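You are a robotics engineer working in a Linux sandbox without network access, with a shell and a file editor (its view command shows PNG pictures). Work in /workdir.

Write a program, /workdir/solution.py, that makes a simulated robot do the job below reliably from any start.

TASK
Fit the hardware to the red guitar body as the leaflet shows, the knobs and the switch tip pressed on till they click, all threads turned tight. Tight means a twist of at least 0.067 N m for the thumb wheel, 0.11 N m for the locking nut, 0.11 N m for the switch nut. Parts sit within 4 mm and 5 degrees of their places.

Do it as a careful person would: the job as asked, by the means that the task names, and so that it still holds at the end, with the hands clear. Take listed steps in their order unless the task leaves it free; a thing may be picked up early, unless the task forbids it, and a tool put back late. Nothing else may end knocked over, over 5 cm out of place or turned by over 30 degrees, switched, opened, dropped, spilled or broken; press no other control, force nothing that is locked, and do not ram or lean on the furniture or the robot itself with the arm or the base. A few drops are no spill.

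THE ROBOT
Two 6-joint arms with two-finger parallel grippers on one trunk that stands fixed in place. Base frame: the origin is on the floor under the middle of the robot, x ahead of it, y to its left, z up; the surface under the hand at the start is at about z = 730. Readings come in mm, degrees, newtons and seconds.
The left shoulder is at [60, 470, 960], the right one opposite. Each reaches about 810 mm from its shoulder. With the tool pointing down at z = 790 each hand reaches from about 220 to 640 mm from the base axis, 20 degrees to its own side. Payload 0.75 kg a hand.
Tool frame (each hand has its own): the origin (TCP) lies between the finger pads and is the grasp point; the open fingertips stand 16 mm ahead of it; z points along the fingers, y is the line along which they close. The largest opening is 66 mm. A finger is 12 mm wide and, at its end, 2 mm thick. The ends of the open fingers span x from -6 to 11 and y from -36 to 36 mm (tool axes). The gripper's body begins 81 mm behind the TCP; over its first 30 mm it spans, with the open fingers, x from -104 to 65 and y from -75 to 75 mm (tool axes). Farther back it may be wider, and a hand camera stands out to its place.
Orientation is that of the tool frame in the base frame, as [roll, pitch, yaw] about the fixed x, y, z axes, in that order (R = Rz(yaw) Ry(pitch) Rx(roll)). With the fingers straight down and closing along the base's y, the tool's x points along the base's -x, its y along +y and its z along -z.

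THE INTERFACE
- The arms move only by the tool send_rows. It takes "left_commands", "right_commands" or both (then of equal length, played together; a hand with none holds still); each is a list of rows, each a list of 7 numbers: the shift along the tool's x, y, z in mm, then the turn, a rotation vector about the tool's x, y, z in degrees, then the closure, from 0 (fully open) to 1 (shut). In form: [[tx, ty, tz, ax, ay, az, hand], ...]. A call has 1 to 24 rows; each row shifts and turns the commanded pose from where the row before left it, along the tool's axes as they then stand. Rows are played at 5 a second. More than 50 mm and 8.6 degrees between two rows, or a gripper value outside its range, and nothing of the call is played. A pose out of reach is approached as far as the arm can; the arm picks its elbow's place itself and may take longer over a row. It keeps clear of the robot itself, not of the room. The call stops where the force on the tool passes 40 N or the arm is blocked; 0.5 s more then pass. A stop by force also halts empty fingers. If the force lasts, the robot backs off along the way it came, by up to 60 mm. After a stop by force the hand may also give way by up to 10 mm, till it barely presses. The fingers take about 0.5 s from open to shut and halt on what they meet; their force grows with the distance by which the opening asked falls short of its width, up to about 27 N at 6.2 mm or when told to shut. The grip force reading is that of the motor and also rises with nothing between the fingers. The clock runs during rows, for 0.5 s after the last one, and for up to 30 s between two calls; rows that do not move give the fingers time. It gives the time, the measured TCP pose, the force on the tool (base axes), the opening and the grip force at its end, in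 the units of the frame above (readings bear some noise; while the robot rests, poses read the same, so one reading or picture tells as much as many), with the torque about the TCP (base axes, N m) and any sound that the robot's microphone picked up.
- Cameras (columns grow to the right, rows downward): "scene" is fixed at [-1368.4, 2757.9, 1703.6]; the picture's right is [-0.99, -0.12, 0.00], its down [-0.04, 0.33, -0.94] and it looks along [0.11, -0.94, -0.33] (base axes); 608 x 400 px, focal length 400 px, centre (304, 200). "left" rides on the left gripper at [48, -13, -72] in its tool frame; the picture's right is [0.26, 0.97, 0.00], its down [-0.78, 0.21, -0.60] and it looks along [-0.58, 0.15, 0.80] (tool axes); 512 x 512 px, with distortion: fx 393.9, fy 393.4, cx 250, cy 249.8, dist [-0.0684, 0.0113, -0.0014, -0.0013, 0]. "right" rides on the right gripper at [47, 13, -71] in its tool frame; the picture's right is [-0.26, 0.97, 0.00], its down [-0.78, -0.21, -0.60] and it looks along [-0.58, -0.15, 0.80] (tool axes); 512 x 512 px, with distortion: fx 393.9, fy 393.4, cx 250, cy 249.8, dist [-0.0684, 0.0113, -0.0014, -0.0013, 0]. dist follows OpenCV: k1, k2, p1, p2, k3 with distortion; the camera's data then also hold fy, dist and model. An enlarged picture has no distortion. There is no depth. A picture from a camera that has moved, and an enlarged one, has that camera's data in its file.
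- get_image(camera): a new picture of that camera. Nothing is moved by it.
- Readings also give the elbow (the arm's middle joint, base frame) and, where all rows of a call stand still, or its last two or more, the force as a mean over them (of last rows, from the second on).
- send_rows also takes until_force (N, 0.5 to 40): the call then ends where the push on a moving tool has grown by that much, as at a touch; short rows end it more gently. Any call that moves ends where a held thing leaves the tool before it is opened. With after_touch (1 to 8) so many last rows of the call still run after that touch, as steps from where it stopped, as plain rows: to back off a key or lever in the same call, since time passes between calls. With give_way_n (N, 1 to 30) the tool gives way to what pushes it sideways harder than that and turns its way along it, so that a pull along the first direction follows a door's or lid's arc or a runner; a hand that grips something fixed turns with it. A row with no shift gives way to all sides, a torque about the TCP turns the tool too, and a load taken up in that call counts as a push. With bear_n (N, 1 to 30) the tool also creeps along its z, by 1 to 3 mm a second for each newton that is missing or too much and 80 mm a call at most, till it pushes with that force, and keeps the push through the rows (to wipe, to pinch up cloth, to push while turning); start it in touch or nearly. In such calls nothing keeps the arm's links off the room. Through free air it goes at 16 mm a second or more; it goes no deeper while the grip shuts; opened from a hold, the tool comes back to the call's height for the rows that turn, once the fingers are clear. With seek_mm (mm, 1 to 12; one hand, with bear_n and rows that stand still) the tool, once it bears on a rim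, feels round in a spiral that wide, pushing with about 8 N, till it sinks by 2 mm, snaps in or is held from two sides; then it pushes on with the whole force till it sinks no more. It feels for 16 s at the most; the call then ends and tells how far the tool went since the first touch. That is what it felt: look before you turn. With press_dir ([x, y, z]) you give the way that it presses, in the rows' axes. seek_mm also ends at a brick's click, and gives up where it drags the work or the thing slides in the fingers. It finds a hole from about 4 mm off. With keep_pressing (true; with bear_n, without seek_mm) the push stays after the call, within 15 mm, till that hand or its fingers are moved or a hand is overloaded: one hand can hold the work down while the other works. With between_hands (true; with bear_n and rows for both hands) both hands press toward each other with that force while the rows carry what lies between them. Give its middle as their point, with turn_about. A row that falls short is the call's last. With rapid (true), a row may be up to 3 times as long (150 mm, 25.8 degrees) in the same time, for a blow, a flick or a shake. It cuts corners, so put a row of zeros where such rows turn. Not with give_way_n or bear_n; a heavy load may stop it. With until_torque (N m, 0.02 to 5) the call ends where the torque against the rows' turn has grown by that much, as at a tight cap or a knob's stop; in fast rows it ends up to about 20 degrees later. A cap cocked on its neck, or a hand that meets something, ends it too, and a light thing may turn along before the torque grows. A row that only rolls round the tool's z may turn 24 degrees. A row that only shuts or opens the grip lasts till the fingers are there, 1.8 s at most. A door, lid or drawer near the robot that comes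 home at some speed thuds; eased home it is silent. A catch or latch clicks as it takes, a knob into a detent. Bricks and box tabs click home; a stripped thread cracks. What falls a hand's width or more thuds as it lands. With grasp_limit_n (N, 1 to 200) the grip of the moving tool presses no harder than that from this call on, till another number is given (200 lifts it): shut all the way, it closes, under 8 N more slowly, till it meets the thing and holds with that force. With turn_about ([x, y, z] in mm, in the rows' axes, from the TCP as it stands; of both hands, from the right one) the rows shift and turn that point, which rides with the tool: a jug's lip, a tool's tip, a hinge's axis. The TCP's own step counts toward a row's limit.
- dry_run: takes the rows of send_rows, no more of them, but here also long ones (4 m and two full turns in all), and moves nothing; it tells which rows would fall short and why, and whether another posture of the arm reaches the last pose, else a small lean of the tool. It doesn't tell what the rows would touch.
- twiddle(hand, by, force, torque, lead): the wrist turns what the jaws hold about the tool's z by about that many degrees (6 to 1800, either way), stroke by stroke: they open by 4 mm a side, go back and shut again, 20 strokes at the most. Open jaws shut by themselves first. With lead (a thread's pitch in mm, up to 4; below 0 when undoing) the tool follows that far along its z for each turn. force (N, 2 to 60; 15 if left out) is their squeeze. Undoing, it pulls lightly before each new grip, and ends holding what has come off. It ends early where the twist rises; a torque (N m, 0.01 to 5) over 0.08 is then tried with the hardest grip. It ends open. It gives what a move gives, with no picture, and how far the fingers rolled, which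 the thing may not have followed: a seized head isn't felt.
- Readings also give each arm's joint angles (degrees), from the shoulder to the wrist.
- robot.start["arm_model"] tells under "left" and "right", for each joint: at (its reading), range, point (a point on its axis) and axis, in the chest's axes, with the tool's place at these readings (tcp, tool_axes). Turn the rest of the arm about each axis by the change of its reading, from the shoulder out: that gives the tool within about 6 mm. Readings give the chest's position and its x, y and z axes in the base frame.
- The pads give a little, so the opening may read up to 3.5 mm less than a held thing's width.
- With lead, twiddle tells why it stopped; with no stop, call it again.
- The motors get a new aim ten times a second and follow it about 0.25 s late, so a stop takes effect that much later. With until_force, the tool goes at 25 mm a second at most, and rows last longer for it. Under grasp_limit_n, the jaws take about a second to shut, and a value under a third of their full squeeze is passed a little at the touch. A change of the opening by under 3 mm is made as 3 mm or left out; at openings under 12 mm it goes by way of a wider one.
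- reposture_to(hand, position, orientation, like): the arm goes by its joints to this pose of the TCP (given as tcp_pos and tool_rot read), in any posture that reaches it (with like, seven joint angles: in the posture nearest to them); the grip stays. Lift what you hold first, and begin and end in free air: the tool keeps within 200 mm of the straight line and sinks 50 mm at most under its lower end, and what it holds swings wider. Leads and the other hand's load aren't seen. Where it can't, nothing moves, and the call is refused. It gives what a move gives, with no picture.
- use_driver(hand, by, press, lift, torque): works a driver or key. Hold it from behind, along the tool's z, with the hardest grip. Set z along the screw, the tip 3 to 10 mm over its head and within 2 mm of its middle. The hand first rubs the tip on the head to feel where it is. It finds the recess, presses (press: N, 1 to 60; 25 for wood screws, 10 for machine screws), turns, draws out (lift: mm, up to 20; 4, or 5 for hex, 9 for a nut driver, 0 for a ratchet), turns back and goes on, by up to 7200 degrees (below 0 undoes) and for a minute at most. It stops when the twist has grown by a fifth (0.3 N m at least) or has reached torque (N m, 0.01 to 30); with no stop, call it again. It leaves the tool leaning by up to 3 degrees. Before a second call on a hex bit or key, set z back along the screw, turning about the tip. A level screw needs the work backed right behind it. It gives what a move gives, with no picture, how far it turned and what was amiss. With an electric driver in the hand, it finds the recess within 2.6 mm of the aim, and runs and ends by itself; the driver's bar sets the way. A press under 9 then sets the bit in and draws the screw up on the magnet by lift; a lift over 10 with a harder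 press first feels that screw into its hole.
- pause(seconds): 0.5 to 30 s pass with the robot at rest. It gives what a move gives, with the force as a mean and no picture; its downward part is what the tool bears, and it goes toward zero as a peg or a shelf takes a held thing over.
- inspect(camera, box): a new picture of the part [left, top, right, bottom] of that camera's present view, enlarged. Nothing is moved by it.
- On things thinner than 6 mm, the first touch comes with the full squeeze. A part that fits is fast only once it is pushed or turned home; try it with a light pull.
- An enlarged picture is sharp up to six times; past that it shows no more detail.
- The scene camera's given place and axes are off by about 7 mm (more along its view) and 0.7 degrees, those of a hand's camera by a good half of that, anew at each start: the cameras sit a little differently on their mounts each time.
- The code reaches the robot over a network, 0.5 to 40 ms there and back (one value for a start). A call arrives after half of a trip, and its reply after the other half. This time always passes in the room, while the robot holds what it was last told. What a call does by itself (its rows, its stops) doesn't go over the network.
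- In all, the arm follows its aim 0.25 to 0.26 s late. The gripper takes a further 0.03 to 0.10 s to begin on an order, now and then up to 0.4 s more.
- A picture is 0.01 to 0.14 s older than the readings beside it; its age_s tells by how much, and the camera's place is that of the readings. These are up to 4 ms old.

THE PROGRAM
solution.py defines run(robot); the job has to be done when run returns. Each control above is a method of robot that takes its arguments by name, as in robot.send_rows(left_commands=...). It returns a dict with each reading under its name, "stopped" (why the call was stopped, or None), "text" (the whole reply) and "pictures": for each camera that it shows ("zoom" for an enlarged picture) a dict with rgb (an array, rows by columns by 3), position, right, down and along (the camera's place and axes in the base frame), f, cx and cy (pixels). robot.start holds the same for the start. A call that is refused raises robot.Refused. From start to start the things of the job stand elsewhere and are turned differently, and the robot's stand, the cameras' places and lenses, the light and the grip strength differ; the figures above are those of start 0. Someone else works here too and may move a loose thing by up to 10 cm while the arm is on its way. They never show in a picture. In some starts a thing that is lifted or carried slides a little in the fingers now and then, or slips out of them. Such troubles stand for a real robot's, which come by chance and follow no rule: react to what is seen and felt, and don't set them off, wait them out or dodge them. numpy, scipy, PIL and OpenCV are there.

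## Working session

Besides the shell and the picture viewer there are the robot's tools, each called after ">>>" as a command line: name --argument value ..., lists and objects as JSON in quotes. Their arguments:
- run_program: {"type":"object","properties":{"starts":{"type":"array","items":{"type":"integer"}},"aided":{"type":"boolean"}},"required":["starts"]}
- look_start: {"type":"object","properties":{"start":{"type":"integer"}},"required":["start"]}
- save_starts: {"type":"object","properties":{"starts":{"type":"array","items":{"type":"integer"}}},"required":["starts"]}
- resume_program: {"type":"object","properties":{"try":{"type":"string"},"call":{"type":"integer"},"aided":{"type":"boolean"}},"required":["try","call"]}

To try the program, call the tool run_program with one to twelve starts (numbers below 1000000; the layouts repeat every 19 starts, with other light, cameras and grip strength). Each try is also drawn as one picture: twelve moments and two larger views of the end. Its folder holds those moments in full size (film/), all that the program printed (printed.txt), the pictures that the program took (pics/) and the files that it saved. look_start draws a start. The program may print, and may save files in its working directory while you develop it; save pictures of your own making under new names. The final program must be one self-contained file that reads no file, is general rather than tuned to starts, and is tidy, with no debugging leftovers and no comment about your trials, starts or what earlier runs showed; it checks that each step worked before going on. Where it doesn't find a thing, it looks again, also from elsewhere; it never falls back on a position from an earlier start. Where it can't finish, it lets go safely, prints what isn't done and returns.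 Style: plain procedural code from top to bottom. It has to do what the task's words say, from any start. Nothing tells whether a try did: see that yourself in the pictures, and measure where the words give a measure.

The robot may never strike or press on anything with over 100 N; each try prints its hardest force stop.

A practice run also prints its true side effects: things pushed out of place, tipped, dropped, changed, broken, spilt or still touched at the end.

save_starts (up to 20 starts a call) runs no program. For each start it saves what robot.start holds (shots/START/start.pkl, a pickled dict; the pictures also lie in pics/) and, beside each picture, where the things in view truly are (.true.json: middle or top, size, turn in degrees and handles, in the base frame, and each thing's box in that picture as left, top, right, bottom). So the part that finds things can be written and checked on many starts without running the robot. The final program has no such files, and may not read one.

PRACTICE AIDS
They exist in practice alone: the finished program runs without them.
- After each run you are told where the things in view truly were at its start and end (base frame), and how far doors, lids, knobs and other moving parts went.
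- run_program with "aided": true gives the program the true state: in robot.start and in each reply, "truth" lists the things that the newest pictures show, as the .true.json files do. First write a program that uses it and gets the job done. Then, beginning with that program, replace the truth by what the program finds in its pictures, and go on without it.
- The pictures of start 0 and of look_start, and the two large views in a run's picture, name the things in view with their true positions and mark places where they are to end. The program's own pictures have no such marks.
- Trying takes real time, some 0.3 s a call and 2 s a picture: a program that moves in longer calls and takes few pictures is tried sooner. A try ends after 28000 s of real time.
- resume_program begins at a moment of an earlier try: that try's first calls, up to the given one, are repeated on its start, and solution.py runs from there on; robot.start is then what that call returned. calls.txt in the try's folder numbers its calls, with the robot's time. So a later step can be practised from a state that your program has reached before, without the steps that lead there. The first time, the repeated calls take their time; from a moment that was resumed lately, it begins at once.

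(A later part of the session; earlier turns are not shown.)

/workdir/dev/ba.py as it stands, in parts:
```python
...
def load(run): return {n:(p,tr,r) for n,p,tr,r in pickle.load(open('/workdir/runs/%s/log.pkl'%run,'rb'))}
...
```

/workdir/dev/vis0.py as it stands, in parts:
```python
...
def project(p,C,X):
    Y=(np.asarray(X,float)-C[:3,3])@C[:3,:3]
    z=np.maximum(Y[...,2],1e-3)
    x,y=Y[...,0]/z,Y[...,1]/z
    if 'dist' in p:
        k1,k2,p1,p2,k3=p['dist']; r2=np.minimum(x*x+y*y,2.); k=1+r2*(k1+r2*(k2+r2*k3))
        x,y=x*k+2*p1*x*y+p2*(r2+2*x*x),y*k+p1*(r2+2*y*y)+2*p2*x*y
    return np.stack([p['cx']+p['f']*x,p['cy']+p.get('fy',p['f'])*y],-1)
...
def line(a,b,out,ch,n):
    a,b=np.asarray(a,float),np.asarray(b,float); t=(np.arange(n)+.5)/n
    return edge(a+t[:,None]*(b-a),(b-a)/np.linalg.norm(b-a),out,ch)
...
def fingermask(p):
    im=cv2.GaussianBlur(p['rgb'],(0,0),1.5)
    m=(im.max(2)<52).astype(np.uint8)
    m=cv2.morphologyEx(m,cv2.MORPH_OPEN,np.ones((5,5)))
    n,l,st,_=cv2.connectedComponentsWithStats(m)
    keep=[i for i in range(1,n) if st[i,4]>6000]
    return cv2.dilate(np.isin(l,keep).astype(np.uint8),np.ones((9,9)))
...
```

```bash
cd /workdir; cat dev/ba.py; cat dev/gba.py; cat dev/fba.py; cat dev/t3.py; cat dev/mont.py; cat solution.py | tail -60
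```

```text
from vis0 import *
from scipy.optimize import least_squares
from mont import mont
def nudge(C,x): return C@T(rv(x[:3]),x[3:6])
def ba(D,model,g,keys,rngs,prior=(.05,.02),minc=4.):
    """D: dicts with p,chs,mask,C0,grp,arg; groups share a nudge X"""
    grps=sorted({d['grp'] for d in D}); X={k:np.zeros(6) for k in grps}
    for d in D:
        if 'x' in d: X[d['grp']]=np.array(d['x'],float)
    pw=np.r_[[prior[0]]*3,[prior[1]]*3]
    for rng in rngs:
        M=[]
        for d in D:
            C=nudge(d['C0'],X[d['grp']]); E,K=model(g,C[:3,3],d['arg']); idx=np.where(K&inview(d['p'],C,E,d['mask']))[0]
            u,n=normals(d['p'],C,E[idx]); dd,ok,b=search(d['chs'],u,n,E[idx,9],rng,d['mask'],minc)
            M.append((idx[ok],(u+dd[:,None]*n)[ok],n[ok],C[:3,3]))
        for it in range(2):
            N=len(keys)+6*len(grps); H=np.zeros((N,N)); b=np.zeros(N); res=[]
            for d,(idx,v,nn,eye) in zip(D,M):
                k=grps.index(d['grp']); x=X[d['grp']]
                P0=model(g,eye,d['arg'])[0][idx,:3]
                f=lambda P,xx:((project(d['p'],nudge(d['C0'],xx),P)-v)*nn).sum(1)
                r0=f(P0,x); J=np.zeros((len(idx),N))
                for j,key in enumerate(keys): J[:,j]=(f(model({**g,key:g[key]+.01},eye,d['arg'])[0][idx,:3],x)-r0)/.01
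                for j in range(6): J[:,len(keys)+6*k+j]=(f(P0,x+np.eye(6)[j]*.01)-r0)/.01
                w=1/(1+(r0/(rng/4))**2); H+=(J*w[:,None]).T@J; b+=J.T@(r0*w); res.append(r0*np.sqrt(w)); d['idx']=idx; d['r']=r0
            for k,gr in enumerate(grps):
                s=slice(len(keys)+6*k,len(keys)+6*k+6); H[s,s]+=np.diag(pw**2); b[s]+=pw**2*X[gr]
            x=-np.linalg.solve(H+.02*np.eye(N),b)
            for j,key in enumerate(keys): g[key]+=x[j]
            for k,gr in enumerate(grps): X[gr]=X[gr]+x[len(keys)+6*k:][:6]
        r=np.concatenate(res); print(rng,len(r),'%.3f'%np.sqrt((r**2).mean()))
    for d in D: d['x']=X[d['grp']]; d['C']=nudge(d['C0'],d['x'])
    print({k:round(float(v),2) for k,v in g.items()})
    return X
def shift(d,model,g,R=40,rolls=(0,),dzs=(0,)):
    p,mask=d['p'],d['mask']; gr=[]; best=(-1e9,)
    for c in d['chs']:
        b=cv2.GaussianBlur(c,(0,0),2.); gx,gy=cv2.Sobel(b,-1,1,0)/8,cv2.Sobel(b,-1,0,1)/8
        m=np.hypot(gx,gy)+3; gr.append([np.pad(q/m*(1 if mask is None else mask==0),2*R+2) for q in (gx,gy)])
    for a in rolls:
      for dz in dzs:
        C1=nudge(d['C0'],[0,0,a,0,0,dz]); E,K=model(g,C1[:3,3],d['arg']); E=E[K&inview(p,C1,E,None,-R)]
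        u,n=normals(p,C1,E); S=np.zeros((2*R+1,2*R+1))
        for q,nn,k in zip(np.round(u).astype(int),n,E[:,9].astype(int)):
            sl=(slice(q[1]+R+2,q[1]+3*R+3),slice(q[0]+R+2,q[0]+3*R+3))
            S-=gr[k][0][sl]*nn[0]+gr[k][1][sl]*nn[1]
        j=np.unravel_index(S.argmax(),S.shape)
        if S[j]>best[0]: best=(S[j],a,dz,j[0]-R,j[1]-R)
    return best
def show(D,model,g,cols,size,out='/workdir/pics/m1.png',s=1):
    ims=[]
    for d in D:
        E,K=model(g,d['C'][:3,3],d['arg']); vis=np.where(K&inview(d['p'],d['C'],E,d['mask']))[0]
        ims.append(draw(d['p'],d['C'],E[vis],np.isin(vis,d['idx'][np.abs(d['r'])<1]),s=s))
    mont(ims,out,cols,size)
def load(run): return {n:(p,tr,r) for n,p,tr,r in pickle.load(open('/workdir/runs/%s/log.pkl'%run,'rb'))}
def tool(r,h): return T(RPY(r[h+'_tool_rot']),r[h+'_tcp_pos'])
from vis0 import *
from scipy.optimize import least_squares
from mont import mont
G0=dict(px=37,sx=41,sy=47,c1=-44,c2=-138,cw=20.5,cl=43.5,p0x=-95,p0y=12,p1x=-133,p1y=51,p2x=-89,p2y=90,p3x=-122,p3y=129,wx=-78,wy=-102,
 pfr=5,pfz=4,pr=2.2,ph=20,sfr=6.5,sfz=4,sr=3,sh=25,hr=6.9,hz=2.5,ha=0,kr=3,kh=15,br=6,bh=8,dr=5,dz=10,tr=2,th=27)
def gmodel(g,eye,keep=None):
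    E=[];K=[]
    def add(e,k): E.append(e);K.append(k)
    for y in (g['c1'],g['c2']):
        e=poly([[-g['cl'],y-g['cw'],0],[g['cl'],y-g['cw'],0],[g['cl'],y+g['cw'],0],[-g['cl'],y+g['cw'],0]],1,[20,10,20,10],-1); add(e,np.ones(len(e),bool))
    for x,y,fr,fz,r,h in [(s*g['px'],0,g['pfr'],g['pfz'],g['pr'],g['ph']) for s in (-1,1)]+[(s*g['sx'],g['sy'],g['sfr'],g['sfz'],g['sr'],g['sh']) for s in (-1,1)]:
        c=np.array([x,y,0.])
        e=circle([x,y,fz],fr,0); add(e,~hidden(e[:,:3],eye,c,r+.6,fz,h+1))
        e=flanks(c,r,fz,h,eye,0,10); add(e,~hidden(e[:,:3],eye,c,fr+.8,fz-.1,fz,True))
        e=circle([x,y,h+1],r-1,0,12); d=(c-eye)[:2]; add(e,(e[:,6:8]@d>.8*np.linalg.norm(d))&(np.linalg.norm(d)>.9*(eye[2]-h)))
        e=circle([x,y,h],r,0,16); add(e,(e[:,6:8]@d>.2*np.linalg.norm(d))&(np.linalg.norm(d)<.8*(eye[2]-h))&~hidden(e[:,:3],eye,c,fr+.8,fz-.1,fz,True))
    for i in range(4):
        x,y=g['p%dx'%i],g['p%dy'%i]; c=np.array([x,y,0.]); a=np.radians(g['ha']+60*np.arange(6))
        e=poly(np.c_[x+g['hr']*np.cos(a),y+g['hr']*np.sin(a),np.full(6,g['hz'])],0,4); add(e,~hidden(e[:,:3],eye,c,g['kr']+.6,g['hz'],g['kh']+1))
        e=circle([x,y,g['kh']],g['kr'],0,16); add(e,~hidden(e[:,:3],eye,c,g['hr']+.3,g['hz']-.1,g['hz'],True))
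    x,y=g['wx'],g['wy']; c=np.array([x,y,0.]); d=(c-eye)[:2]
    e=flanks(c,g['br'],1,g['bh']-1,eye,0,4); add(e,np.ones(len(e),bool))
    e=circle([x,y,g['dz']],g['dr'],0); add(e,~hidden(e[:,:3],eye,c,2.6,g['dz'],g['th']+1)&~hidden(e[:,:3],eye,c,g['br']+.3,0,g['bh'],True))
    e=circle([x,y,g['th']],g['tr'],0,12); add(e,~hidden(e[:,:3],eye,c,g['br']+.3,0,g['dz'],True))
    E=np.vstack(E);K=np.concatenate(K)
    return E,K
def nudge(C,x): return C@T(rv(x[:3]),x[3:6])
def coarse(p,C,chs,mask,g,R=45):
    best=(-1e9,)
    gr=[]
    for c in chs:
        b=cv2.GaussianBlur(c,(0,0),2.); gx,gy=cv2.Sobel(b,-1,1,0)/8,cv2.Sobel(b,-1,0,1)/8
        m=np.hypot(gx,gy)+4; gr.append([np.pad(q/m*(mask==0),2*R+2) for q in (gx,gy)])
    for a in (-6,-4,-2,0,2,4,6):
      for dz in (-8,0,8):
        C1=nudge(C,[0,0,a,0,0,dz]); E,K=gmodel(g,C1[:3,3]); E=E[K&inview(p,C1,E,None,-R)]
        u,n=normals(p,C1,E); S=np.zeros((2*R+1,2*R+1))
        for q,nn,k in zip(np.round(u).astype(int),n,E[:,9].astype(int)):
            sl=(slice(q[1]+R+2,q[1]+3*R+3),slice(q[0]+R+2,q[0]+3*R+3))
            S-=gr[k][0][sl]*nn[0]+gr[k][1][sl]*nn[1]
        j=np.unravel_index(S.argmax(),S.shape)
        if S[j]>best[0]: best=(S[j],nudge(C1,[np.degrees((j[0]-R)/p['f']),-np.degrees((j[1]-R)/p['f']),0,0,0,0]))
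    return best[1]
def measure(p,C,chs,mask,g,rng):
    E,K=gmodel(g,C[:3,3]); idx=np.where(K&inview(p,C,E,mask))[0]
    u,n=normals(p,C,E[idx]); d,ok,b=search(chs,u,n,E[idx,9],rng,mask)
    return idx[ok],(u+d[:,None]*n)[ok],n[ok]
def refine(p,C,chs,mask,g,rngs=(10,7,5,3,2)):
    for rng in rngs:
        idx,v,n=measure(p,C,chs,mask,g,rng); P=gmodel(g,C[:3,3])[0][idx,:3]
        r=least_squares(lambda x:np.r_[((project(p,nudge(C,x),P)-v)*n).sum(1),x[:3]*.2,x[3:]*.05],np.zeros(6),loss='cauchy',f_scale=rng/4)
        C=nudge(C,r.x)
    return C
if __name__=='__main__':
    L=[(n,p,r) for f in ('006_start1','007_start1') for n,p,tr,r in pickle.load(open('/workdir/runs/%s/log.pkl'%f,'rb')) if n[0] in 'LRV' and '_' not in n]
    WG=T(np.eye(3),[557,3,778]); g=dict(G0); D=[]
    for n,p,r in L:
        chs,mask=channels(p),fingermask(p); C=inv(WG)@camT(p)
        C=refine(p,coarse(p,C,chs,mask,g),chs,mask,g); D.append([n,p,r,chs,mask,C])
    keys=[k for k in g if k not in ('px','bh')]
    for rng in (8,6,4,3,2,2):
        M=[measure(p,C,chs,mask,g,rng) for n,p,r,chs,mask,C in D]
        for it in range(3):
            rows=[];res=[]
            for k,((n,p,r,chs,mask,C),(idx,v,nn)) in enumerate(zip(D,M)):
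                f=lambda gg,CC:((project(p,CC,gmodel(gg,C[:3,3])[0][idx,:3])-v)*nn).sum(1)
                r0=f(g,C); J=np.zeros((len(idx),len(keys)+6*len(D)))
                for j,key in enumerate(keys): J[:,j]=(f({**g,key:g[key]+.01},C)-r0)/.01
                for j in range(6): J[:,len(keys)+6*k+j]=(f(g,nudge(C,np.eye(6)[j]*.01))-r0)/.01
                w=1/np.sqrt(1+(r0/(rng/4))**2); rows.append(J*w[:,None]);res.append(r0*w)
            J=np.vstack(rows);r0=np.concatenate(res); x=-np.linalg.solve(J.T@J+.01*np.eye(J.shape[1]),J.T@r0)
            for j,key in enumerate(keys): g[key]+=x[j]
            for k,d in enumerate(D): d[5]=nudge(d[5],x[len(keys)+6*k:][:6])
        print(rng,len(r0),np.sqrt((r0**2).mean()))
    print({k:round(float(v),2) for k,v in g.items()})
    ims=[]
    for (n,p,r,chs,mask,C),rr in zip(D,res):
        Cr=inv(WG)@camT(p)
        print(n,len(rr),'rms %.2f'%np.sqrt((rr**2).mean()),'dpos',C[:3,3]-Cr[:3,3],'drot',torv(C[:3,:3]@Cr[:3,:3].T))
        E,K=gmodel(g,C[:3,3]); ims.append(draw(p,C,E[K&inview(p,C,E,mask)],s=1))
    mont(ims,'/workdir/pics/m1.png',6,330)
    pickle.dump((g,[(d[0],d[1],d[2],d[5]) for d in D]),open('gba.pkl','wb'))
from ba import *
L=load('008_start3')
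G=dict(xa=15.7,za=5.5,xb=5.4,zb=6.,xf=-6,yf=2.,xo=26.7,yo=20.,t=1.,gap=0.)
def fmodel(g,eye,o):
    E=[];K=[]
    for s in (-1,1):
        y=s*(o/2+g['gap'])
        A=np.array([g['xa'],y,g['za']]);B=np.array([g['xb'],y,g['zb']]);F=np.array([g['xf'],y+s*g['yf'],g['zb']-50]);A2=A+[0,s*g['t'],0];O=np.array([g['xo'],y+s*g['yo'],g['za']-50])
        vis=s*(y-eye[1])>3
        for e in (line(B+.08*(F-B),F,[1,s,0],0,20),line(A+.1*(B-A),A+.9*(B-A),[0,s,-1],0,12),line(A2+.05*(O-A2),A2+.7*(O-A2),[-1,0,-1],0,20)):
            E.append(e);K.append(np.full(len(e),vis))
    return np.vstack(E),np.concatenate(K)
def fch(p): return [40*np.log(10+cv2.GaussianBlur(p['rgb'].max(2).astype(np.float32),(0,0),.8))]
def fch2(p): return [cv2.GaussianBlur(p['rgb'].max(2).astype(np.float32),(0,0),.8)]
def init(d):
    best=(-1e9,)
    C0=d['C0']
    for dz in range(-24,25,3):
        d['C0']=nudge(C0,[0,0,0,0,0,dz]); 
        sc,a,_,v,u=shift(d,fmodel,G,60)
        d['C0']=nudge(C0,[0,0,0,-u*.23,-v*.23,dz]); 
        sc,a,_,v2,u2=shift(d,fmodel,G,12)
        if sc>best[0]: best=(sc,[0,0,0,-(u+u2)*.23,-(v+v2)*.23,dz])
    d['C0']=C0; d['x']=best[1]
if __name__=='__main__':
  D=[]
  for n in L:
    if n[0]=='F' and int(n[2:])>=35:
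        p,_,r=L[n];h='left' if n[1]=='l' else 'right'
        D.append(dict(n=n,p=p,chs=fch2(p),mask=None,C0=inv(tool(r,h))@camT(p),grp='3'+h,arg=r[h+'_opening']))
  X=ba(D[:3],fmodel,G,['xb','zb','xf','yf','xo','yo','t'],(20,14,10,6,4,3),prior=(3,1)); print(X)
  X=ba(D[:3],fmodel,G,list(G),(3,3,3),prior=(1,1)); print(X)
  for d in D[3:]: init(d); print(d['x'])
  X=ba(D,fmodel,G,[],(10,6,4,3),prior=(1,.1)); print(X)
  for s in range(19):
    if s==3: continue
    r=pickle.load(open(f'/workdir/shots/{s}/start.pkl','rb'))
    for h in ('left','right'):
        p=r[h] if h in r else r['pictures'][h]
        D.append(dict(n=str(s),p=p,chs=fch2(p),mask=None,C0=inv(tool(r,h))@camT(p),grp=str(s)+h,arg=r[h+'_opening'])); init(D[-1])
  ba(D,fmodel,G,[],(10,6),prior=(1,.1))
  X=ba(D,fmodel,G,list(G),(6,4,3,3,3,3),prior=(.5,.05))
  for h in ('left','right'):
    x=np.array([v for k,v in X.items() if k.endswith(h)]); print(h,x.mean(0),x.std(0))
    c=np.array([np.r_[d['C'][:3,3],d['C0'][:3,3]] for d in D if d['grp'].endswith(h)]); print(c.mean(0),c.std(0))
  print([(d['grp'],len(d['r']),round(float(np.median(np.abs(d['r']))),2)) for d in D])
  print(X['1left'],X['1right'],X['3left'],X['3right'])
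  show(D[:12],fmodel,G,6,300)
from ba import *
from kin import fk
g,D=pickle.load(open('gba.pkl','rb'))
st=pickle.load(open('/workdir/shots/1/start.pkl','rb'))
FX={'left':[ 0.37,0.05,0.07,-0.88,0.75,-2.06],'right':[-0.13,0.06,-0.09,-0.03,2.64,3.59]}
WG=T(np.eye(3),[557,3,778])
def res(y,prior=True):
  o=[]
  W=WG@T(rv([0,0,y[0]]),y[1:4])
  for k,h in enumerate(('left','right')):
    x=y[7+12*k:][:12]
    m=st['arm_model'][h]
    dd=[d for d in D if (d[0][0]=='L' or d[0] in('V00','V01','V02'))==(h=='left')]
    Mt=T(np.eye(3),y[4:7])@nudge(inv(tool(st,h))@camT(st['pictures'][h]),np.array(FX[h]))
    for n,p,r,C in dd:
        q=np.array(r[h+'_joint angles']); dq=np.array([x[0],x[1],0,x[2],x[3],x[4],x[5]])
        p0,R0,pts=fk(m,q)
        rad=lambda a,b:np.hypot(*(np.array(a)-[60,470 if h=='left' else -470,0])[:2])-np.hypot(*(np.array(b)-[60,470 if h=='left' else -470,0])[:2])
        dq[1]+=x[6]*rad(pts[5],pts[1])/500; dq[3]+=x[7]*rad(pts[5],pts[3])/300; dq[5]+=x[8]*rad(p0,pts[5])/200
        p1,R1,_=fk(m,q+dq)
        Tr=camT(p)@inv(inv(tool(st,h))@camT(st['pictures'][h])) if USECAM else tool(r,h)
        M=inv(W)@T(R1,p1+[0,0,960])@inv(T(R0,p0+[0,0,960]))@Tr@T(rv(np.r_[x[9:11],0]),[0,0,0])@Mt
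        o.append(np.r_[M[:3,3]-C[:3,3],torv(M[:3,:3]@C[:3,:3].T)*3])
  return np.r_[np.ravel(o),y*.03] if prior else np.array(o)
for USECAM in (0,1):
  r=least_squares(res,np.zeros(31)); y=r.x; print(y[:4],'finger shift',-y[4:7]); print(y[7:19]);print(y[19:]); e=res(y,False)/[1,1,1,3,3,3]; print(e.std(0))
  print(np.sqrt(np.diag(inv(r.jac.T@r.jac)))[:7]*.3)
import sys,cv2,numpy as np
def mont(files,out,cols=3,size=512):
    ims=[]
    for f in files:
        im=cv2.imread(f) if isinstance(f,str) else f
        im=cv2.resize(im,(size,size),interpolation=cv2.INTER_AREA if im.shape[0]>size else cv2.INTER_CUBIC)
        if isinstance(f,str): cv2.putText(im,f.split('/')[-1][:-4],(4,14),0,0.5,(255,0,255),1)
        ims.append(im)
    while len(ims)%cols: ims.append(np.zeros_like(ims[0]))
    cv2.imwrite(out,np.vstack([np.hstack(ims[i:i+cols]) for i in range(0,len(ims),cols)]))
if __name__=='__main__':
    mont(sys.argv[4:],sys.argv[1],int(sys.argv[2]),int(sys.argv[3]))
    LOG.append((name,p,r.get('truth'),{k:v for k,v in S['r'].items() if k not in('pictures','truth')}))
    pickle.dump(LOG,open('log.pkl','wb'))
    S['pic']=p
    return r
def proj(p,X):
    d=np.array(X,float)-p['position']
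    return np.array([p['cx']+p['f']*(d@p['right'])/(d@p['along']),p['cy']+p['f']*(d@p['down'])/(d@p['along'])])
def zoomat(robot,h,name,pic,X,half):
    u=np.clip(proj(pic,X),half,511-half)
    return snap(robot,h,name,[u[0]-half,u[1]-half,u[0]+half,u[1]+half])
def T(R,t):
    M=np.eye(4);M[:3,:3]=R;M[:3,3]=t;return M
def fk(m,q):
    M=np.eye(4);J=[]
    for a,p,q0,qi in zip(m['axis'],m['point'],m['at'],q):
        a=np.array(a,float);p=np.array(p,float)
        if not a.any(): continue
        a/=np.linalg.norm(a); J.append((M[:3,:3]@a,M[:3,:3]@p+M[:3,3]))
        R=rv(a*(qi-q0)); M=M@T(R,p-R@p)
    M=M@T(np.array(m['tool_axes']).T,m['tcp'])
    return M,np.array([np.r_[np.cross(a,M[:3,3]-p)*np.pi/180,a] for a,p in J]).T
def run(robot):
    init(robot); h='right'; m=robot.start['arm_model'][h]
    goto(robot,'left',[280,350,980],ori(0,0)); C=[*meas(h)]
    def send(pts,tag):
        rs=[]
        for p,R in pts:
            rs.append([*map(float,C[1].T@(p-C[0])),*map(float,torv(C[1].T@R)),0.7]); C[0],C[1]=np.array(p,float),R
        S['r']=r=robot.send_rows(right_commands=rs)
        p,R=meas(h); e=np.r_[C[0]-p,torv(C[1]@R.T)]
        J=fk(m,r[h+'_joint angles'])[1]
        print('%-8s'%tag,'%.1f'%r['time_s'],'meas-cmd',-e[:3],'lag',np.linalg.solve(J,e),'F',r[h+'_wrist_force'],r['stopped'] or '')
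        return p
    def line(p,R,step,hold=0):
        p=np.array(p,float); w=torv(C[1].T@R); n=int(max(1,np.ceil(np.linalg.norm(p-C[0])/step),np.ceil(np.linalg.norm(w)/7)))
        return [(C[0]+(p-C[0])*i/n,C[1]@rv(w*i/n)) for i in range(1,n+1)]+[(p,R)]*hold
    R=ori(30,0)
    for P in ([330,20,850],[450,-430,850]):
        P=np.array(P,float)
        send(line(P+[0,0,50],R,45),'far')
        send(line(P+[0,0,50],R,45,3),'wait')
        for step in (25,10,3):
            send(line(P,R,step),'down%d'%step); send(line(P+[0,0,50],R,step),'up')
        send(line(P,R,10),'down')
        for i in range(4): send(line(C[0]-[0,0,1],R,10),'d1')
        for d in ([15,0,0],[-15,0,0],[0,15,0],[0,-15,0]):
            send(line(C[0]+d,R,5),'side')
        for rep in range(3):
          for A in (1.,):
            J=fk(m,S['r'][h+'_joint angles'])[1]; v=J@np.array([.5,.6,-1.,1,1,1])*A; P0=C[0].copy()
            pts=[]
            for i in range(10):
                s=(-1)**i*1.5*(1-i/11); pts+=[(P0+s*v[:3],rv(s*v[3:])@R)]*2
            print(v); send(pts+[(P0,R)],'dither')
            send(line(C[0]+[5,5,10],R,5),'side')
        for rep in range(3):
            tgt=P+np.array([[3,1,0],[-2,3,1],[0,-3,-2]][rep])
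            for i in range(6):
                p,_=meas(h); p=send([(C[0]+tgt-p,R)],'int'); print('    err',p-tgt)
        R=ori(0,0)
```

View /workdir/start0/pics/000_scene.png

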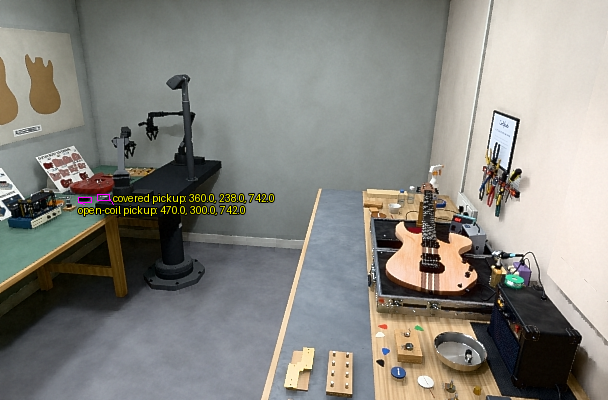

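```bash
cd /workdir; ls runs/008_start3 runs/006_start1 runs/007_start1 runs/005_start0 runs/004_start0 runs/003_start0| tr '\n' ' '; cat shots/0/pics/000_left.true.json | head -c 3000
```

```text
runs/003_start0: a1.png a2.png a2z.png a2z0.png a2z1.png a2z2.png a2z3.png a2z4.png a2z5.png a2z6.png a2z7.png a2z8.png a3.png a4.png a5.png a6.png a7.png calls.txt film film.png log.pkl pics printed.txt solution.py  runs/004_start0: b1.png b1_bridge.png b1_open.png b1_tail.png b2.png b2_cov.png b2_open.png b3.png b3_tail.png b4.png b4_bridge.png c1.png c1_knob.png c1_lock.png c1_nut.png c1_tip.png c1_washer.png c1_wheel.png c2.png calls.txt film film.png g1.png g2.png l0.png l1.png log.pkl pics printed.txt solution.py  runs/005_start0: calls.txt film film.png g1.png g2.png g3.png g4.png g5.png l0.png log.pkl lz00.png lz01.png lz02.png lz03.png lz04.png lz05.png lz06.png lz07.png lz08.png lz09.png lz10.png lz11.png pics printed.txt solution.py  runs/006_start1: L00.png L01.png L02.png L03.png L04.png L05.png L06.png L07.png L08.png R00.png R01.png R02.png R03.png R04.png R05.png R06.png R07.png R08.png calls.txt e0.png e1.png e2.png film film.png log.pkl pics printed.txt s1.png s2.png solution.py  runs/007_start1: V00.png V00_0.png V00_1.png V00_2.png V01.png V01_0.png V01_1.png V01_2.png V02.png V02_0.png V02_1.png V02_2.png V03.png V03_0.png V03_1.png V03_2.png V04.png V04_0.png V04_1.png V04_2.png calls.txt film film.png log.pkl pics printed.txt solution.py  runs/008_start3: B00.png B01.png B02.png B03.png B04.png B05.png B06.png B07.png B08.png B09.png B10.png Fl00.png Fl10.png Fl20.png Fl35.png Fl50.png Fl66.png Fr00.png Fr10.png Fr20.png Fr35.png Fr50.png Fr66.png P_all.png P_cov0.png P_cov1.png P_cov2.png P_cov3.png P_gui0.png P_gui1.png P_gui2.png P_gui3.png P_ope0.png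 P_ope1.png P_ope2.png P_ope3.png P_tai0.png P_tai1.png P_tai2.png P_tai3.png calls.txt film film.png log.pkl pics printed.txt solution.py {"time_s": 0.0, "things": [{"name": "open-coil pickup", "centre": [470.0, 300.0, 742.0], "size": [38.0, 84.0, 25.0], "yaw": -76.0, "tilt": 0, "foot_top_z": [730.0, 755.0], "box": [454, 310, 490, 346]}, {"name": "pickup ring", "centre": [571.0, -372.0, 749.0], "size": [47.0, 94.0, 7.0], "yaw": -79.0, "tilt": 0, "foot_top_z": [746.0, 753.0]}, {"name": "covered pickup", "centre": [360.0, 238.0, 742.0], "size": [38.0, 84.0, 25.0], "yaw": -64.0, "tilt": 0, "foot_top_z": [730.0, 755.0], "box": [468, 181, 523, 257]}, {"name": "pickup ring", "centre": [590.0, -470.0, 749.0], "size": [47.0, 94.0, 7.0], "yaw": -79.0, "tilt": 0, "foot_top_z": [746.0, 753.0]}, {"name": "guitar bridge", "centre": [630.0, 283.0, 736.0], "size": [13.0, 87.0, 12.0], "yaw": -60.0, "tilt": 0, "foot_top_z": [730.0, 742.0], "box": [388, 367, 401, 410]}, {"name": "tailpiece", "centre": [742.0, 251.0, 737.0], "size": [19.0, 102.0, 15.0], "yaw": -118.0, "tilt": 0, "foot_top_z": [730.0, 745.0], "box": [310, 409, 371, 445]}, {"name": "switch washer", "centre": [479.0, -370.0, 748.0], "size": [35.0, 33.0, 2.0], "yaw": -79.0, "tilt": 0, "foot_top_z": [747.0, 749.0]}, {"name": "thumb wheel", "centre": [417.0, -367.0, 749.0], "size": [19.0, 18.0, 5.0], "yaw": -79.0, "tilt": 0, "foot_top_z": [747.0, 752.0]}, {"name": "locking nut", "centre": [438.0, -477.0, 746.0], "size": [17.0, 17.0, 14.0], "yaw": -79.0, "tilt": 0, "foot_top_z": [739.0, 752.0]}, {"name": "thumb wheel", "centre": [428.0, -422.0, 749.0], "size": [19.0, 18.0, 5.0], "yaw": -79.0, "tilt": 0, "foot_top_z": [747.0, 752.0]}, {"name": "locking nut", "centre": [449.0, -532.0, 746.0], "size": [17.0, 17.0, 14.0], "yaw": -79.0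, "tilt": 0, "foot_top_z": [739.0, 752.0]}, {"name": "volume knob", "centre": [358.0, -379.0, 747.0], "size": [26.0, 26.0, 16.0], "yaw": -79.0, "tilt": 0, "foot_top_z": [739.0, 755.0]}, {"name": "volume knob", "centre": [380.0, -489.0, 747.0], "size": [26.0, 26.0, 16.0], "yaw": -79.0, "tilt": 0, "foot_top_z": [739.0, 755.0]}, {"name": "tone knob", "centre": [369.0, -434.0, 747.0], "size": [26.0, 26.0, 16.0], "yaw": -79.0, "tilt": 0, "foot_top_z": [739.0, 755.0]}, {"name": "tone knob", "centre": [390.0, -544.0, 747.0], "size": [26.0, 26.0, 16.0], "yaw": -79.0, "tilt": 0, "foot_top_z": [739.0, 755.0]}, {"name": "switch nut", "centre": [492.0, -438.0, 751.0], "size": [20.0, 19.0, 8.0], "yaw": -79.0, "tilt": 0, "foot_top_z": [747.0, 755.0]}]}
```

```bash
cd /workdir; python3 dev/mont.py pics/m1.png 4 400 runs/008_start3/B0[0-7].png runs/008_start3/P_all.png start0/pics/000_left.png start0/pics/000_right.png
```

```text
(no output)
```

View /workdir/pics/m1.png

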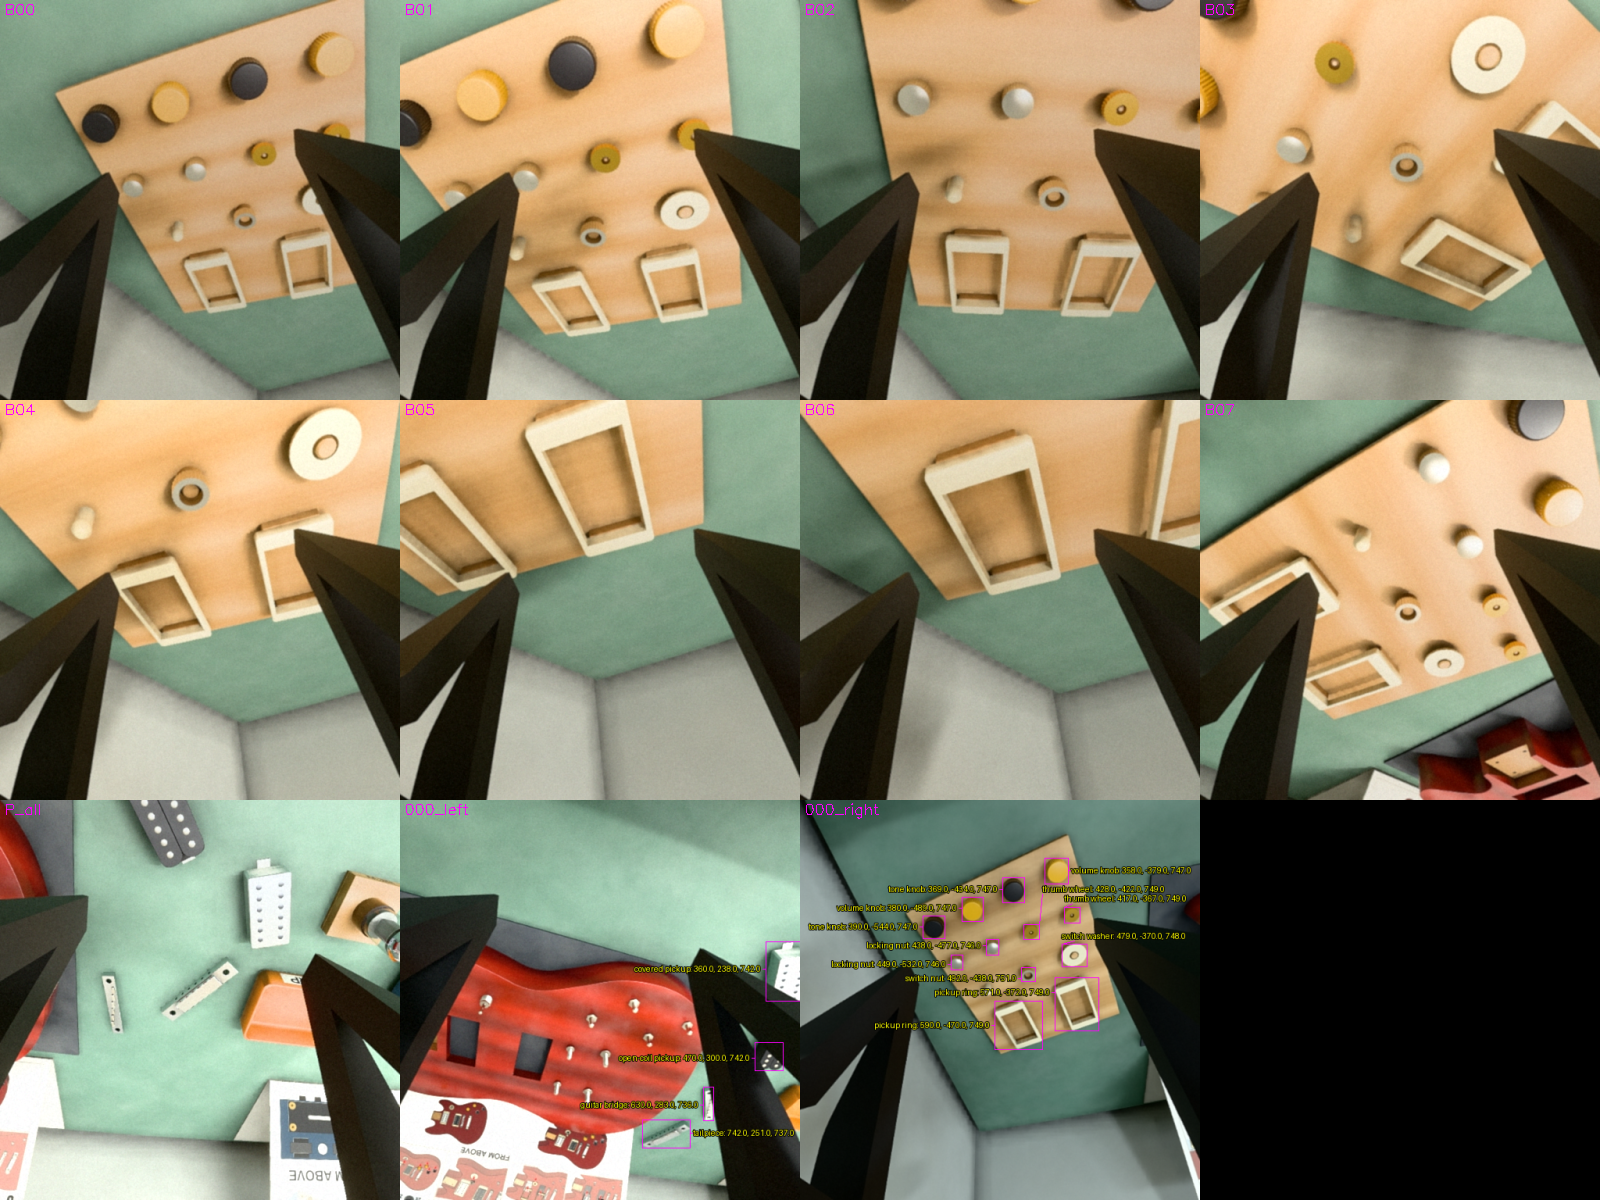

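```bash
cd /workdir/dev; cat > t4.py <<'E'
from ba import *
g,D=pickle.load(open('gba.pkl','rb'))
print({k:round(float(v),2) for k,v in g.items()})
from vis0 import fingermask
acc=[];s=2
for n,p,r,C in D:
    xs=np.arange(-200,200,1/s);ys=np.arange(-280,220,1/s)
    X,Y=np.meshgrid(xs,ys,indexing='ij'); P=np.stack([X,Y,0*X],-1)
    uv=project(p,C,P).astype(np.float32); Yc=(P-C[:3,3])@C[:3,:3]
    im=cv2.remap(p['rgb'],uv[...,0],uv[...,1],cv2.INTER_LINEAR).astype(np.float32)
    m=cv2.remap(1-fingermask(p),uv[...,0],uv[...,1],cv2.INTER_NEAREST)>0
    m&=(Yc[...,2]>20)&(np.abs(Yc[...,:2]).max(-1)<Yc[...,2])
    im[~m]=np.nan; acc.append(im.astype(np.float16))
    print(n,C[:3,3])
med=np.nan_to_num(np.nanmedian(np.array(acc,np.float32),0)).astype(np.uint8)
cv2.imwrite('gtop.png',med[:,:,::-1])
im=med[:,:,::-1].copy()
for x in range(-200,200,50): cv2.line(im,(0,(x+200)*s),(8,(x+200)*s),(255,255,255)); cv2.putText(im,str(x),(10,(x+200)*s+4),0,.4,(255,255,255))
for y in range(-250,220,50): cv2.line(im,((y+280)*s,0),((y+280)*s,8),(255,255,255)); cv2.putText(im,str(y),((y+280)*s-10,20),0,.4,(255,255,255))
cv2.imwrite('../pics/m1.png',im)
E
python3 t4.py 2>&1 | grep -v Warn; cd ..; python3 dev/mont.py pics/m2.png 5 320 runs/007_start1/V0[0-4]_[0-2].png; grep -n "d1\|int\|err" runs/010_start3/printed.txt | head -50 | cut -c1-170
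```

```text
{'px': 37.0, 'sx': 41.03, 'sy': 46.01, 'c1': -43.98, 'c2': -135.92, 'cw': 19.87, 'cl': 42.89, 'p0x': -92.04, 'p0y': 11.98, 'p1x': -128.05, 'p1y': 51.96, 'p2x': -84.08, 'p2y': 88.03, 'p3x': -116.11, 'p3y': 126.04, 'wx': -79.64, 'wy': -106.75, 'pfr': 5.02, 'pfz': 4.42, 'pr': 2.54, 'ph': 19.97, 'sfr': 6.47, 'sfz': 3.39, 'sr': 3.01, 'sh': 22.99, 'hr': 6.61, 'hz': 1.98, 'ha': -0.02, 'kr': 2.92, 'kh': 14.86, 'br': 3.97, 'bh': 8.0, 'dr': 4.05, 'dz': 18.26, 'tr': 3.24, 'th': 28.17}
L00 [-121.48  108.26  204.88]
L01 [-154.14   61.47  152.63]
L02 [-190.99   83.99  132.71]
L03 [-92.51 100.62 143.34]
L04 [-63.27  79.3  117.41]
L05 [-144.34   49.16  134.93]
L06 [-65.38 193.11 153.69]
L07 [-28.89 154.54 157.81]
L08 [-227.21   38.28  229.56]
R00 [-203.43 -216.11  238.39]
R01 [-150.1  -113.78  191.78]
R02 [-134.66 -147.49  152.97]
R03 [ -87.1  -198.95  143.37]
R04 [ -90.96 -128.94  144.2 ]
R05 [-54.88 -94.03 113.56]
R06 [-157.41  -74.69  121.16]
R07 [ -31.12 -251.28  167.61]
R08 [-222.46  -49.6   218.87]
V00 [-189.43   84.46  138.22]
V01 [-95.7   99.55 140.65]
V02 [-61.74  79.26 116.63]
V03 [-137.27 -170.4   159.95]
V04 [-167.81 -220.28   98.06]
1:goto [280. 350. 980.] err [-1.  -0.3 -2.1] [-0.9  0.4  0.1] left p [279.0, 349.7, 977.9] [-179.1, -0.4, -179.9] F [5.8, -2.4, 1.5] M [0.17, 0.16, -0.02] o 66.1 0.1 stop
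11:d1       21.9 meas-cmd [ 1.7 -0.9 -0.5] lag [-0.05 -0.44  0.74  0.7  -0.71 -0.08] F [-1.0, -1.0, 3.0] 
12:d1       22.6 meas-cmd [ 1.5 -1.3 -1.1] lag [-0.04 -0.57  0.87  0.68 -0.94 -0.07] F [-1.9, -2.9, 2.1] 
13:d1       23.4 meas-cmd [ 2.1 -0.6 -0.5] lag [ 0.   -0.52  0.89  0.61 -0.73 -0.01] F [-0.9, 0.1, 3.3] 
14:d1       24.1 meas-cmd [ 2.1 -0.5 -0.5] lag [-0.02 -0.46  0.78  0.66 -0.6  -0.05] F [-0.5, 0.5, 2.7] 
28:int      46.8 meas-cmd [  1.2  -4.4 -17.4] lag [ 0.11 -2.29  0.96  0.62 -0.78  0.21] F [7.0, 13.1, -2.3] 
29:    err [  0.4  -2.3 -13.4]
30:int      47.5 meas-cmd [  1.3  -5.4 -19.5] lag [ 0.16 -2.21  0.41  0.64 -0.45  0.08] F [1.2, 0.5, -3.8] 
31:    err [ 0.1 -1.  -2.1]
32:int      48.2 meas-cmd [  1.7  -5.5 -18.4] lag [ 0.19 -1.9   0.04  0.66 -0.16  0.11] F [0.5, -1.3, -3.8] 
33:    err [ 0.4 -0.1  1.1]
34:int      49.0 meas-cmd [  1.8  -5.1 -16.8] lag [ 0.18 -1.94  0.43  0.65 -0.52  0.1 ] F [3.2, 3.6, -3.0] 
35:    err [0.1 0.4 1.6]
36:int      49.7 meas-cmd [  1.9  -4.1 -15.4] lag [ 0.15 -2.01  0.84  0.62 -0.72  0.18] F [6.6, 13.1, -0.8] 
37:    err [0.1 1.  1.4]
38:int      50.4 meas-cmd [  1.7  -3.9 -16. ] lag [ 0.12 -2.08  0.86  0.62 -0.66  0.15] F [8.2, 13.0, -0.6] 
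39:    err [-0.2  0.2 -0.6]
40:int      51.1 meas-cmd [  1.8  -5.  -18.2] lag [ 0.16 -2.21  0.67  0.68 -0.62  0.18] F [8.8, 15.6, -1.9] 
41:    err [ 0.1 -1.1 -2.2]
42:int      51.9 meas-cmd [  1.8  -5.9 -18.9] lag [ 0.24 -1.93 -0.01  0.6  -0.17  0.26] F [0.0, -0.2, -4.1] 
43:    err [ 0.  -0.9 -0.7]
44:int      52.6 meas-cmd [  2.7  -5.  -16.1] lag [ 0.25 -1.8   0.29  0.66 -0.3   0.27] F [-1.2, -2.3, -3.2] 
45:    err [0.9 0.9 2.8]
46:int      53.3 meas-cmd [  2.3  -4.5 -16.2] lag [ 0.18 -2.05  0.76  0.69 -0.65  0.19] F [7.8, 13.0, -0.2] 
47:    err [-0.4  0.5 -0.1]
48:int      54.0 meas-cmd [  1.7  -3.9 -16.3] lag [ 0.13 -2.08  0.79  0.6  -0.6   0.15] F [5.3, 9.6, -1.9] 
49:    err [-0.6  0.6 -0.1]
50:int      54.7 meas-cmd [  0.7  -4.1 -17.1] lag [ 0.04 -2.08  0.63  0.63 -0.58  0.06] F [7.8, 13.9, -0.5] 
51:    err [-1.  -0.2 -0.8]
52:int      55.5 meas-cmd [ -1.5  -2.5 -18. ] lag [-0.22 -2.34  0.92  0.58 -0.7  -0.2 ] F [8.6, 14.1, -1.4] 
53:    err [-2.2  1.6 -0.9]
54:int      56.2 meas-cmd [ -1.1  -3.9 -19.2] lag [-0.12 -2.09  0.22  0.6  -0.23 -0.21] F [7.8, 14.1, -1.6] 
55:    err [ 0.4 -1.4 -1.2]
56:int      56.9 meas-cmd [ -0.7  -5.3 -20.1] lag [-0.01 -1.85 -0.43  0.6   0.17 -0.11] F [0.4, 2.0, -3.5] 
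57:    err [ 0.4 -1.4 -0.9]
58:int      57.6 meas-cmd [  0.3  -5.6 -17.8] lag [ 0.08 -1.53 -0.59  0.62  0.23 -0.02] F [-0.2, -0.8, -4.2] 
59:    err [ 1.  -0.3  2.3]
60:int      58.3 meas-cmd [  1.4  -5.2 -14.8] lag [ 0.14 -1.52 -0.01  0.68 -0.27  0.04] F [1.5, 2.1, -1.8] 
61:    err [1.1 0.4 3. ]
62:int      59.1 meas-cmd [  2.1  -5.  -13.2] lag [ 0.21 -1.46  0.18  0.64 -0.39  0.11] F [6.7, 11.6, -0.4] 
63:    err [0.7 0.2 1.6]
73:d1       78.1 meas-cmd [2.2 0.4 3.8] lag [-0.02  0.07  0.77  0.   -0.85  0.17] F [0.4, -1.0, 2.7] 
74:d1       78.8 meas-cmd [2.1 0.4 3.8] lag [-0.03  0.09  0.75  0.   -0.84  0.17] F [0.8, 0.4, 4.3] 
75:d1       79.5 meas-cmd [2.  0.4 4.7] lag [-0.03  0.21  0.77  0.   -0.98  0.17] F [0.5, -1.0, 2.7] 
76:d1       80.2 meas-cmd [1.2 0.6 3.9] lag [-0.07  0.24  0.53  0.   -0.77  0.13] F [0.1, 1.0, 2.9] 
90:int      102.9 meas-cmd [2.5 1.3 1.1] lag [-0.09 -0.39  0.89 -0.15 -0.68 -0.2 ] F [3.3, 0.3, 1.1] 
91:    err [4.2 1.5 5.9]
92:int      103.7 meas-cmd [1.9 2.3 0.6] lag [-0.23 -0.41  0.81 -0.16 -0.69 -0.34] F [3.8, -0.3, 1.6] 
93:    err [-0.6  1.  -0.5]
94:int      104.4 meas-cmd [ 1.7  2.2 -0.2] lag [-0.23 -0.42  0.63 -0.15 -0.4  -0.24] F [2.8, 0.5, 0.4] 
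```

View /workdir/pics/m1.png

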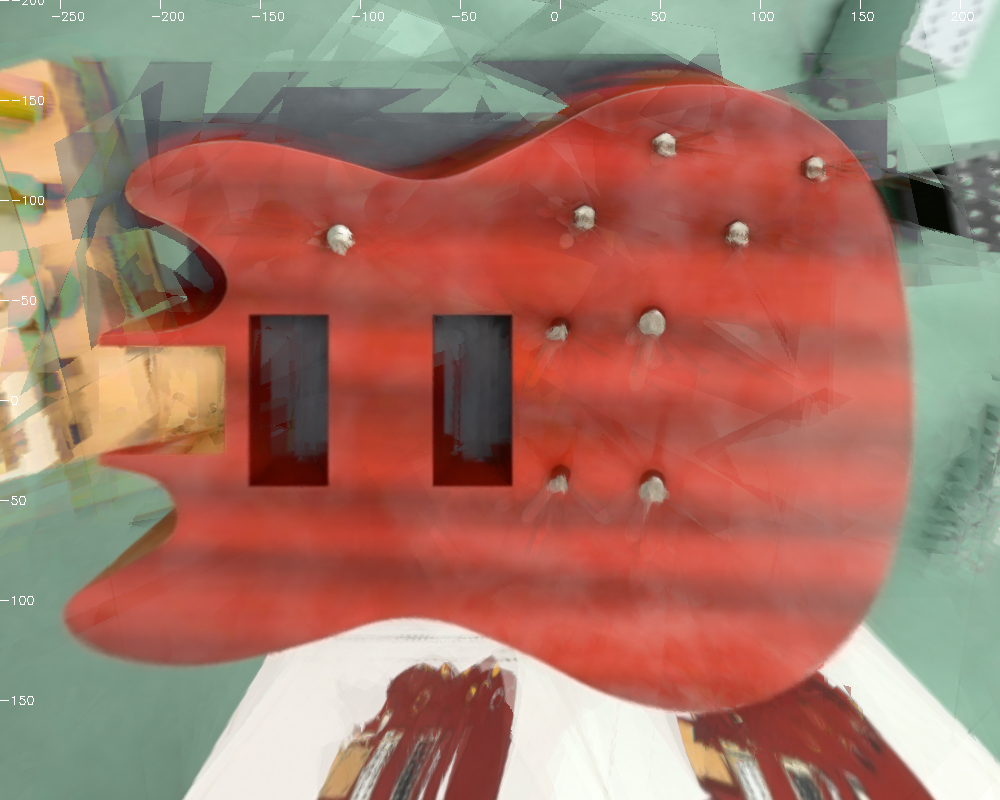

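View /workdir/pics/m2.png

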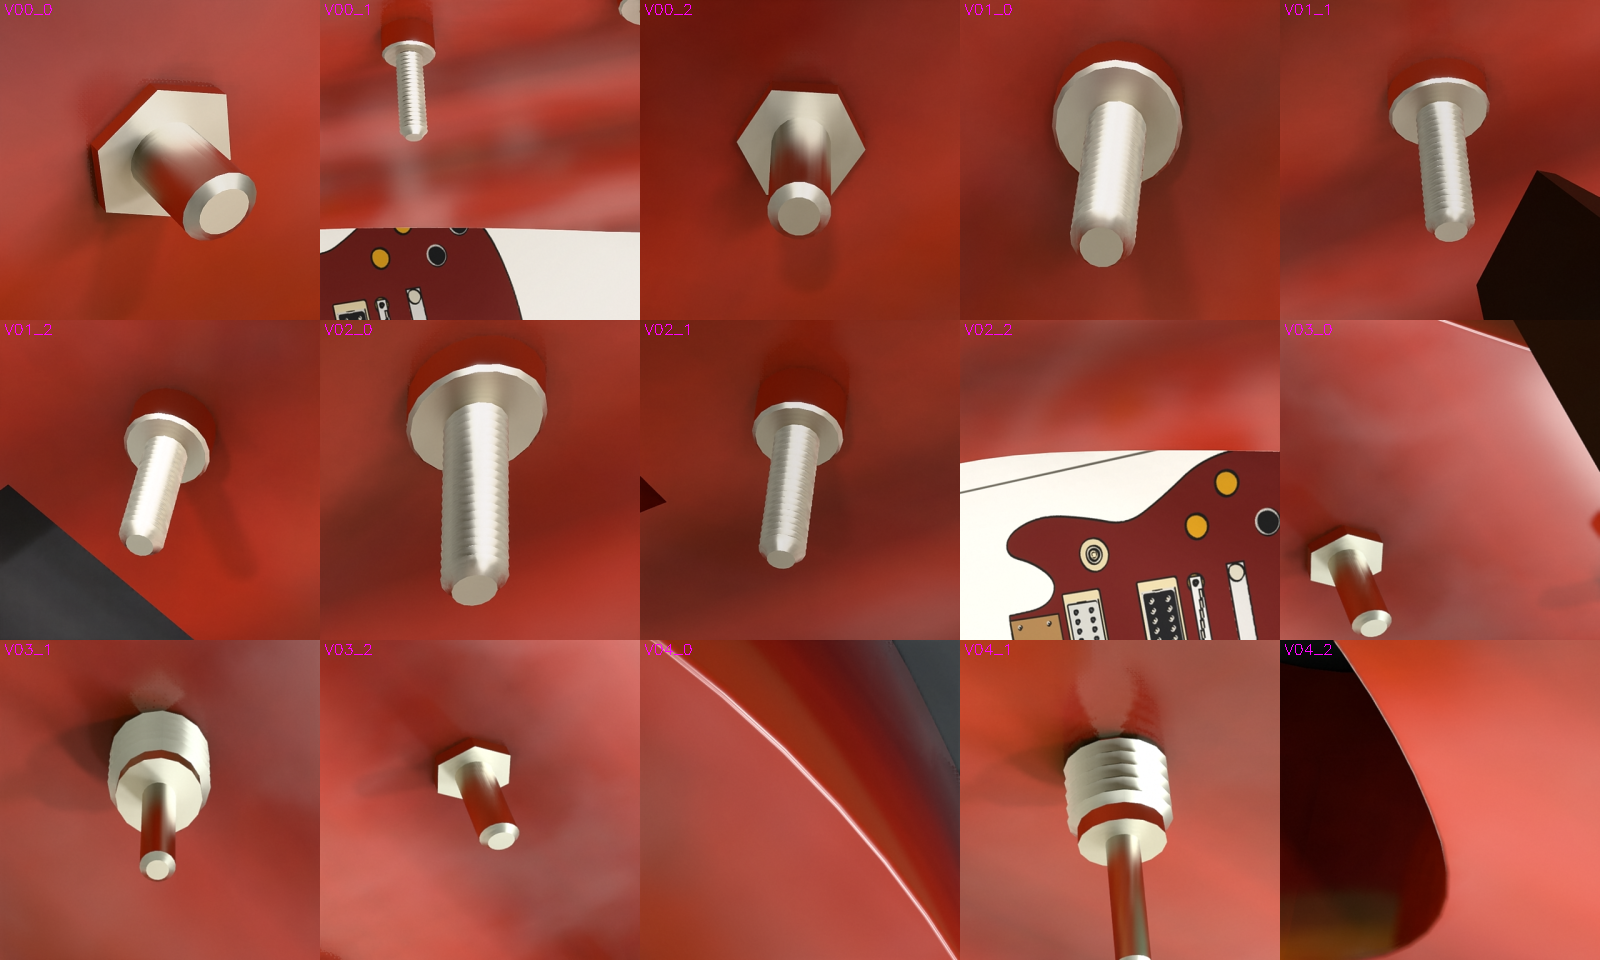

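```bash
cd /workdir; python3 dev/mont.py pics/m1.png 4 400 runs/008_start3/P_{cov,ope,gui,tai}[0-3].png;  python3 dev/mont.py pics/m2.png 4 400 runs/004_start0/{b1_bridge,b1_open,b1_tail,b2_cov,b2_open,b3_tail,b4_bridge,c1_knob,c1_lock,c1_nut,c1_tip,c1_wheel}.png
```

```text
(no output)
```

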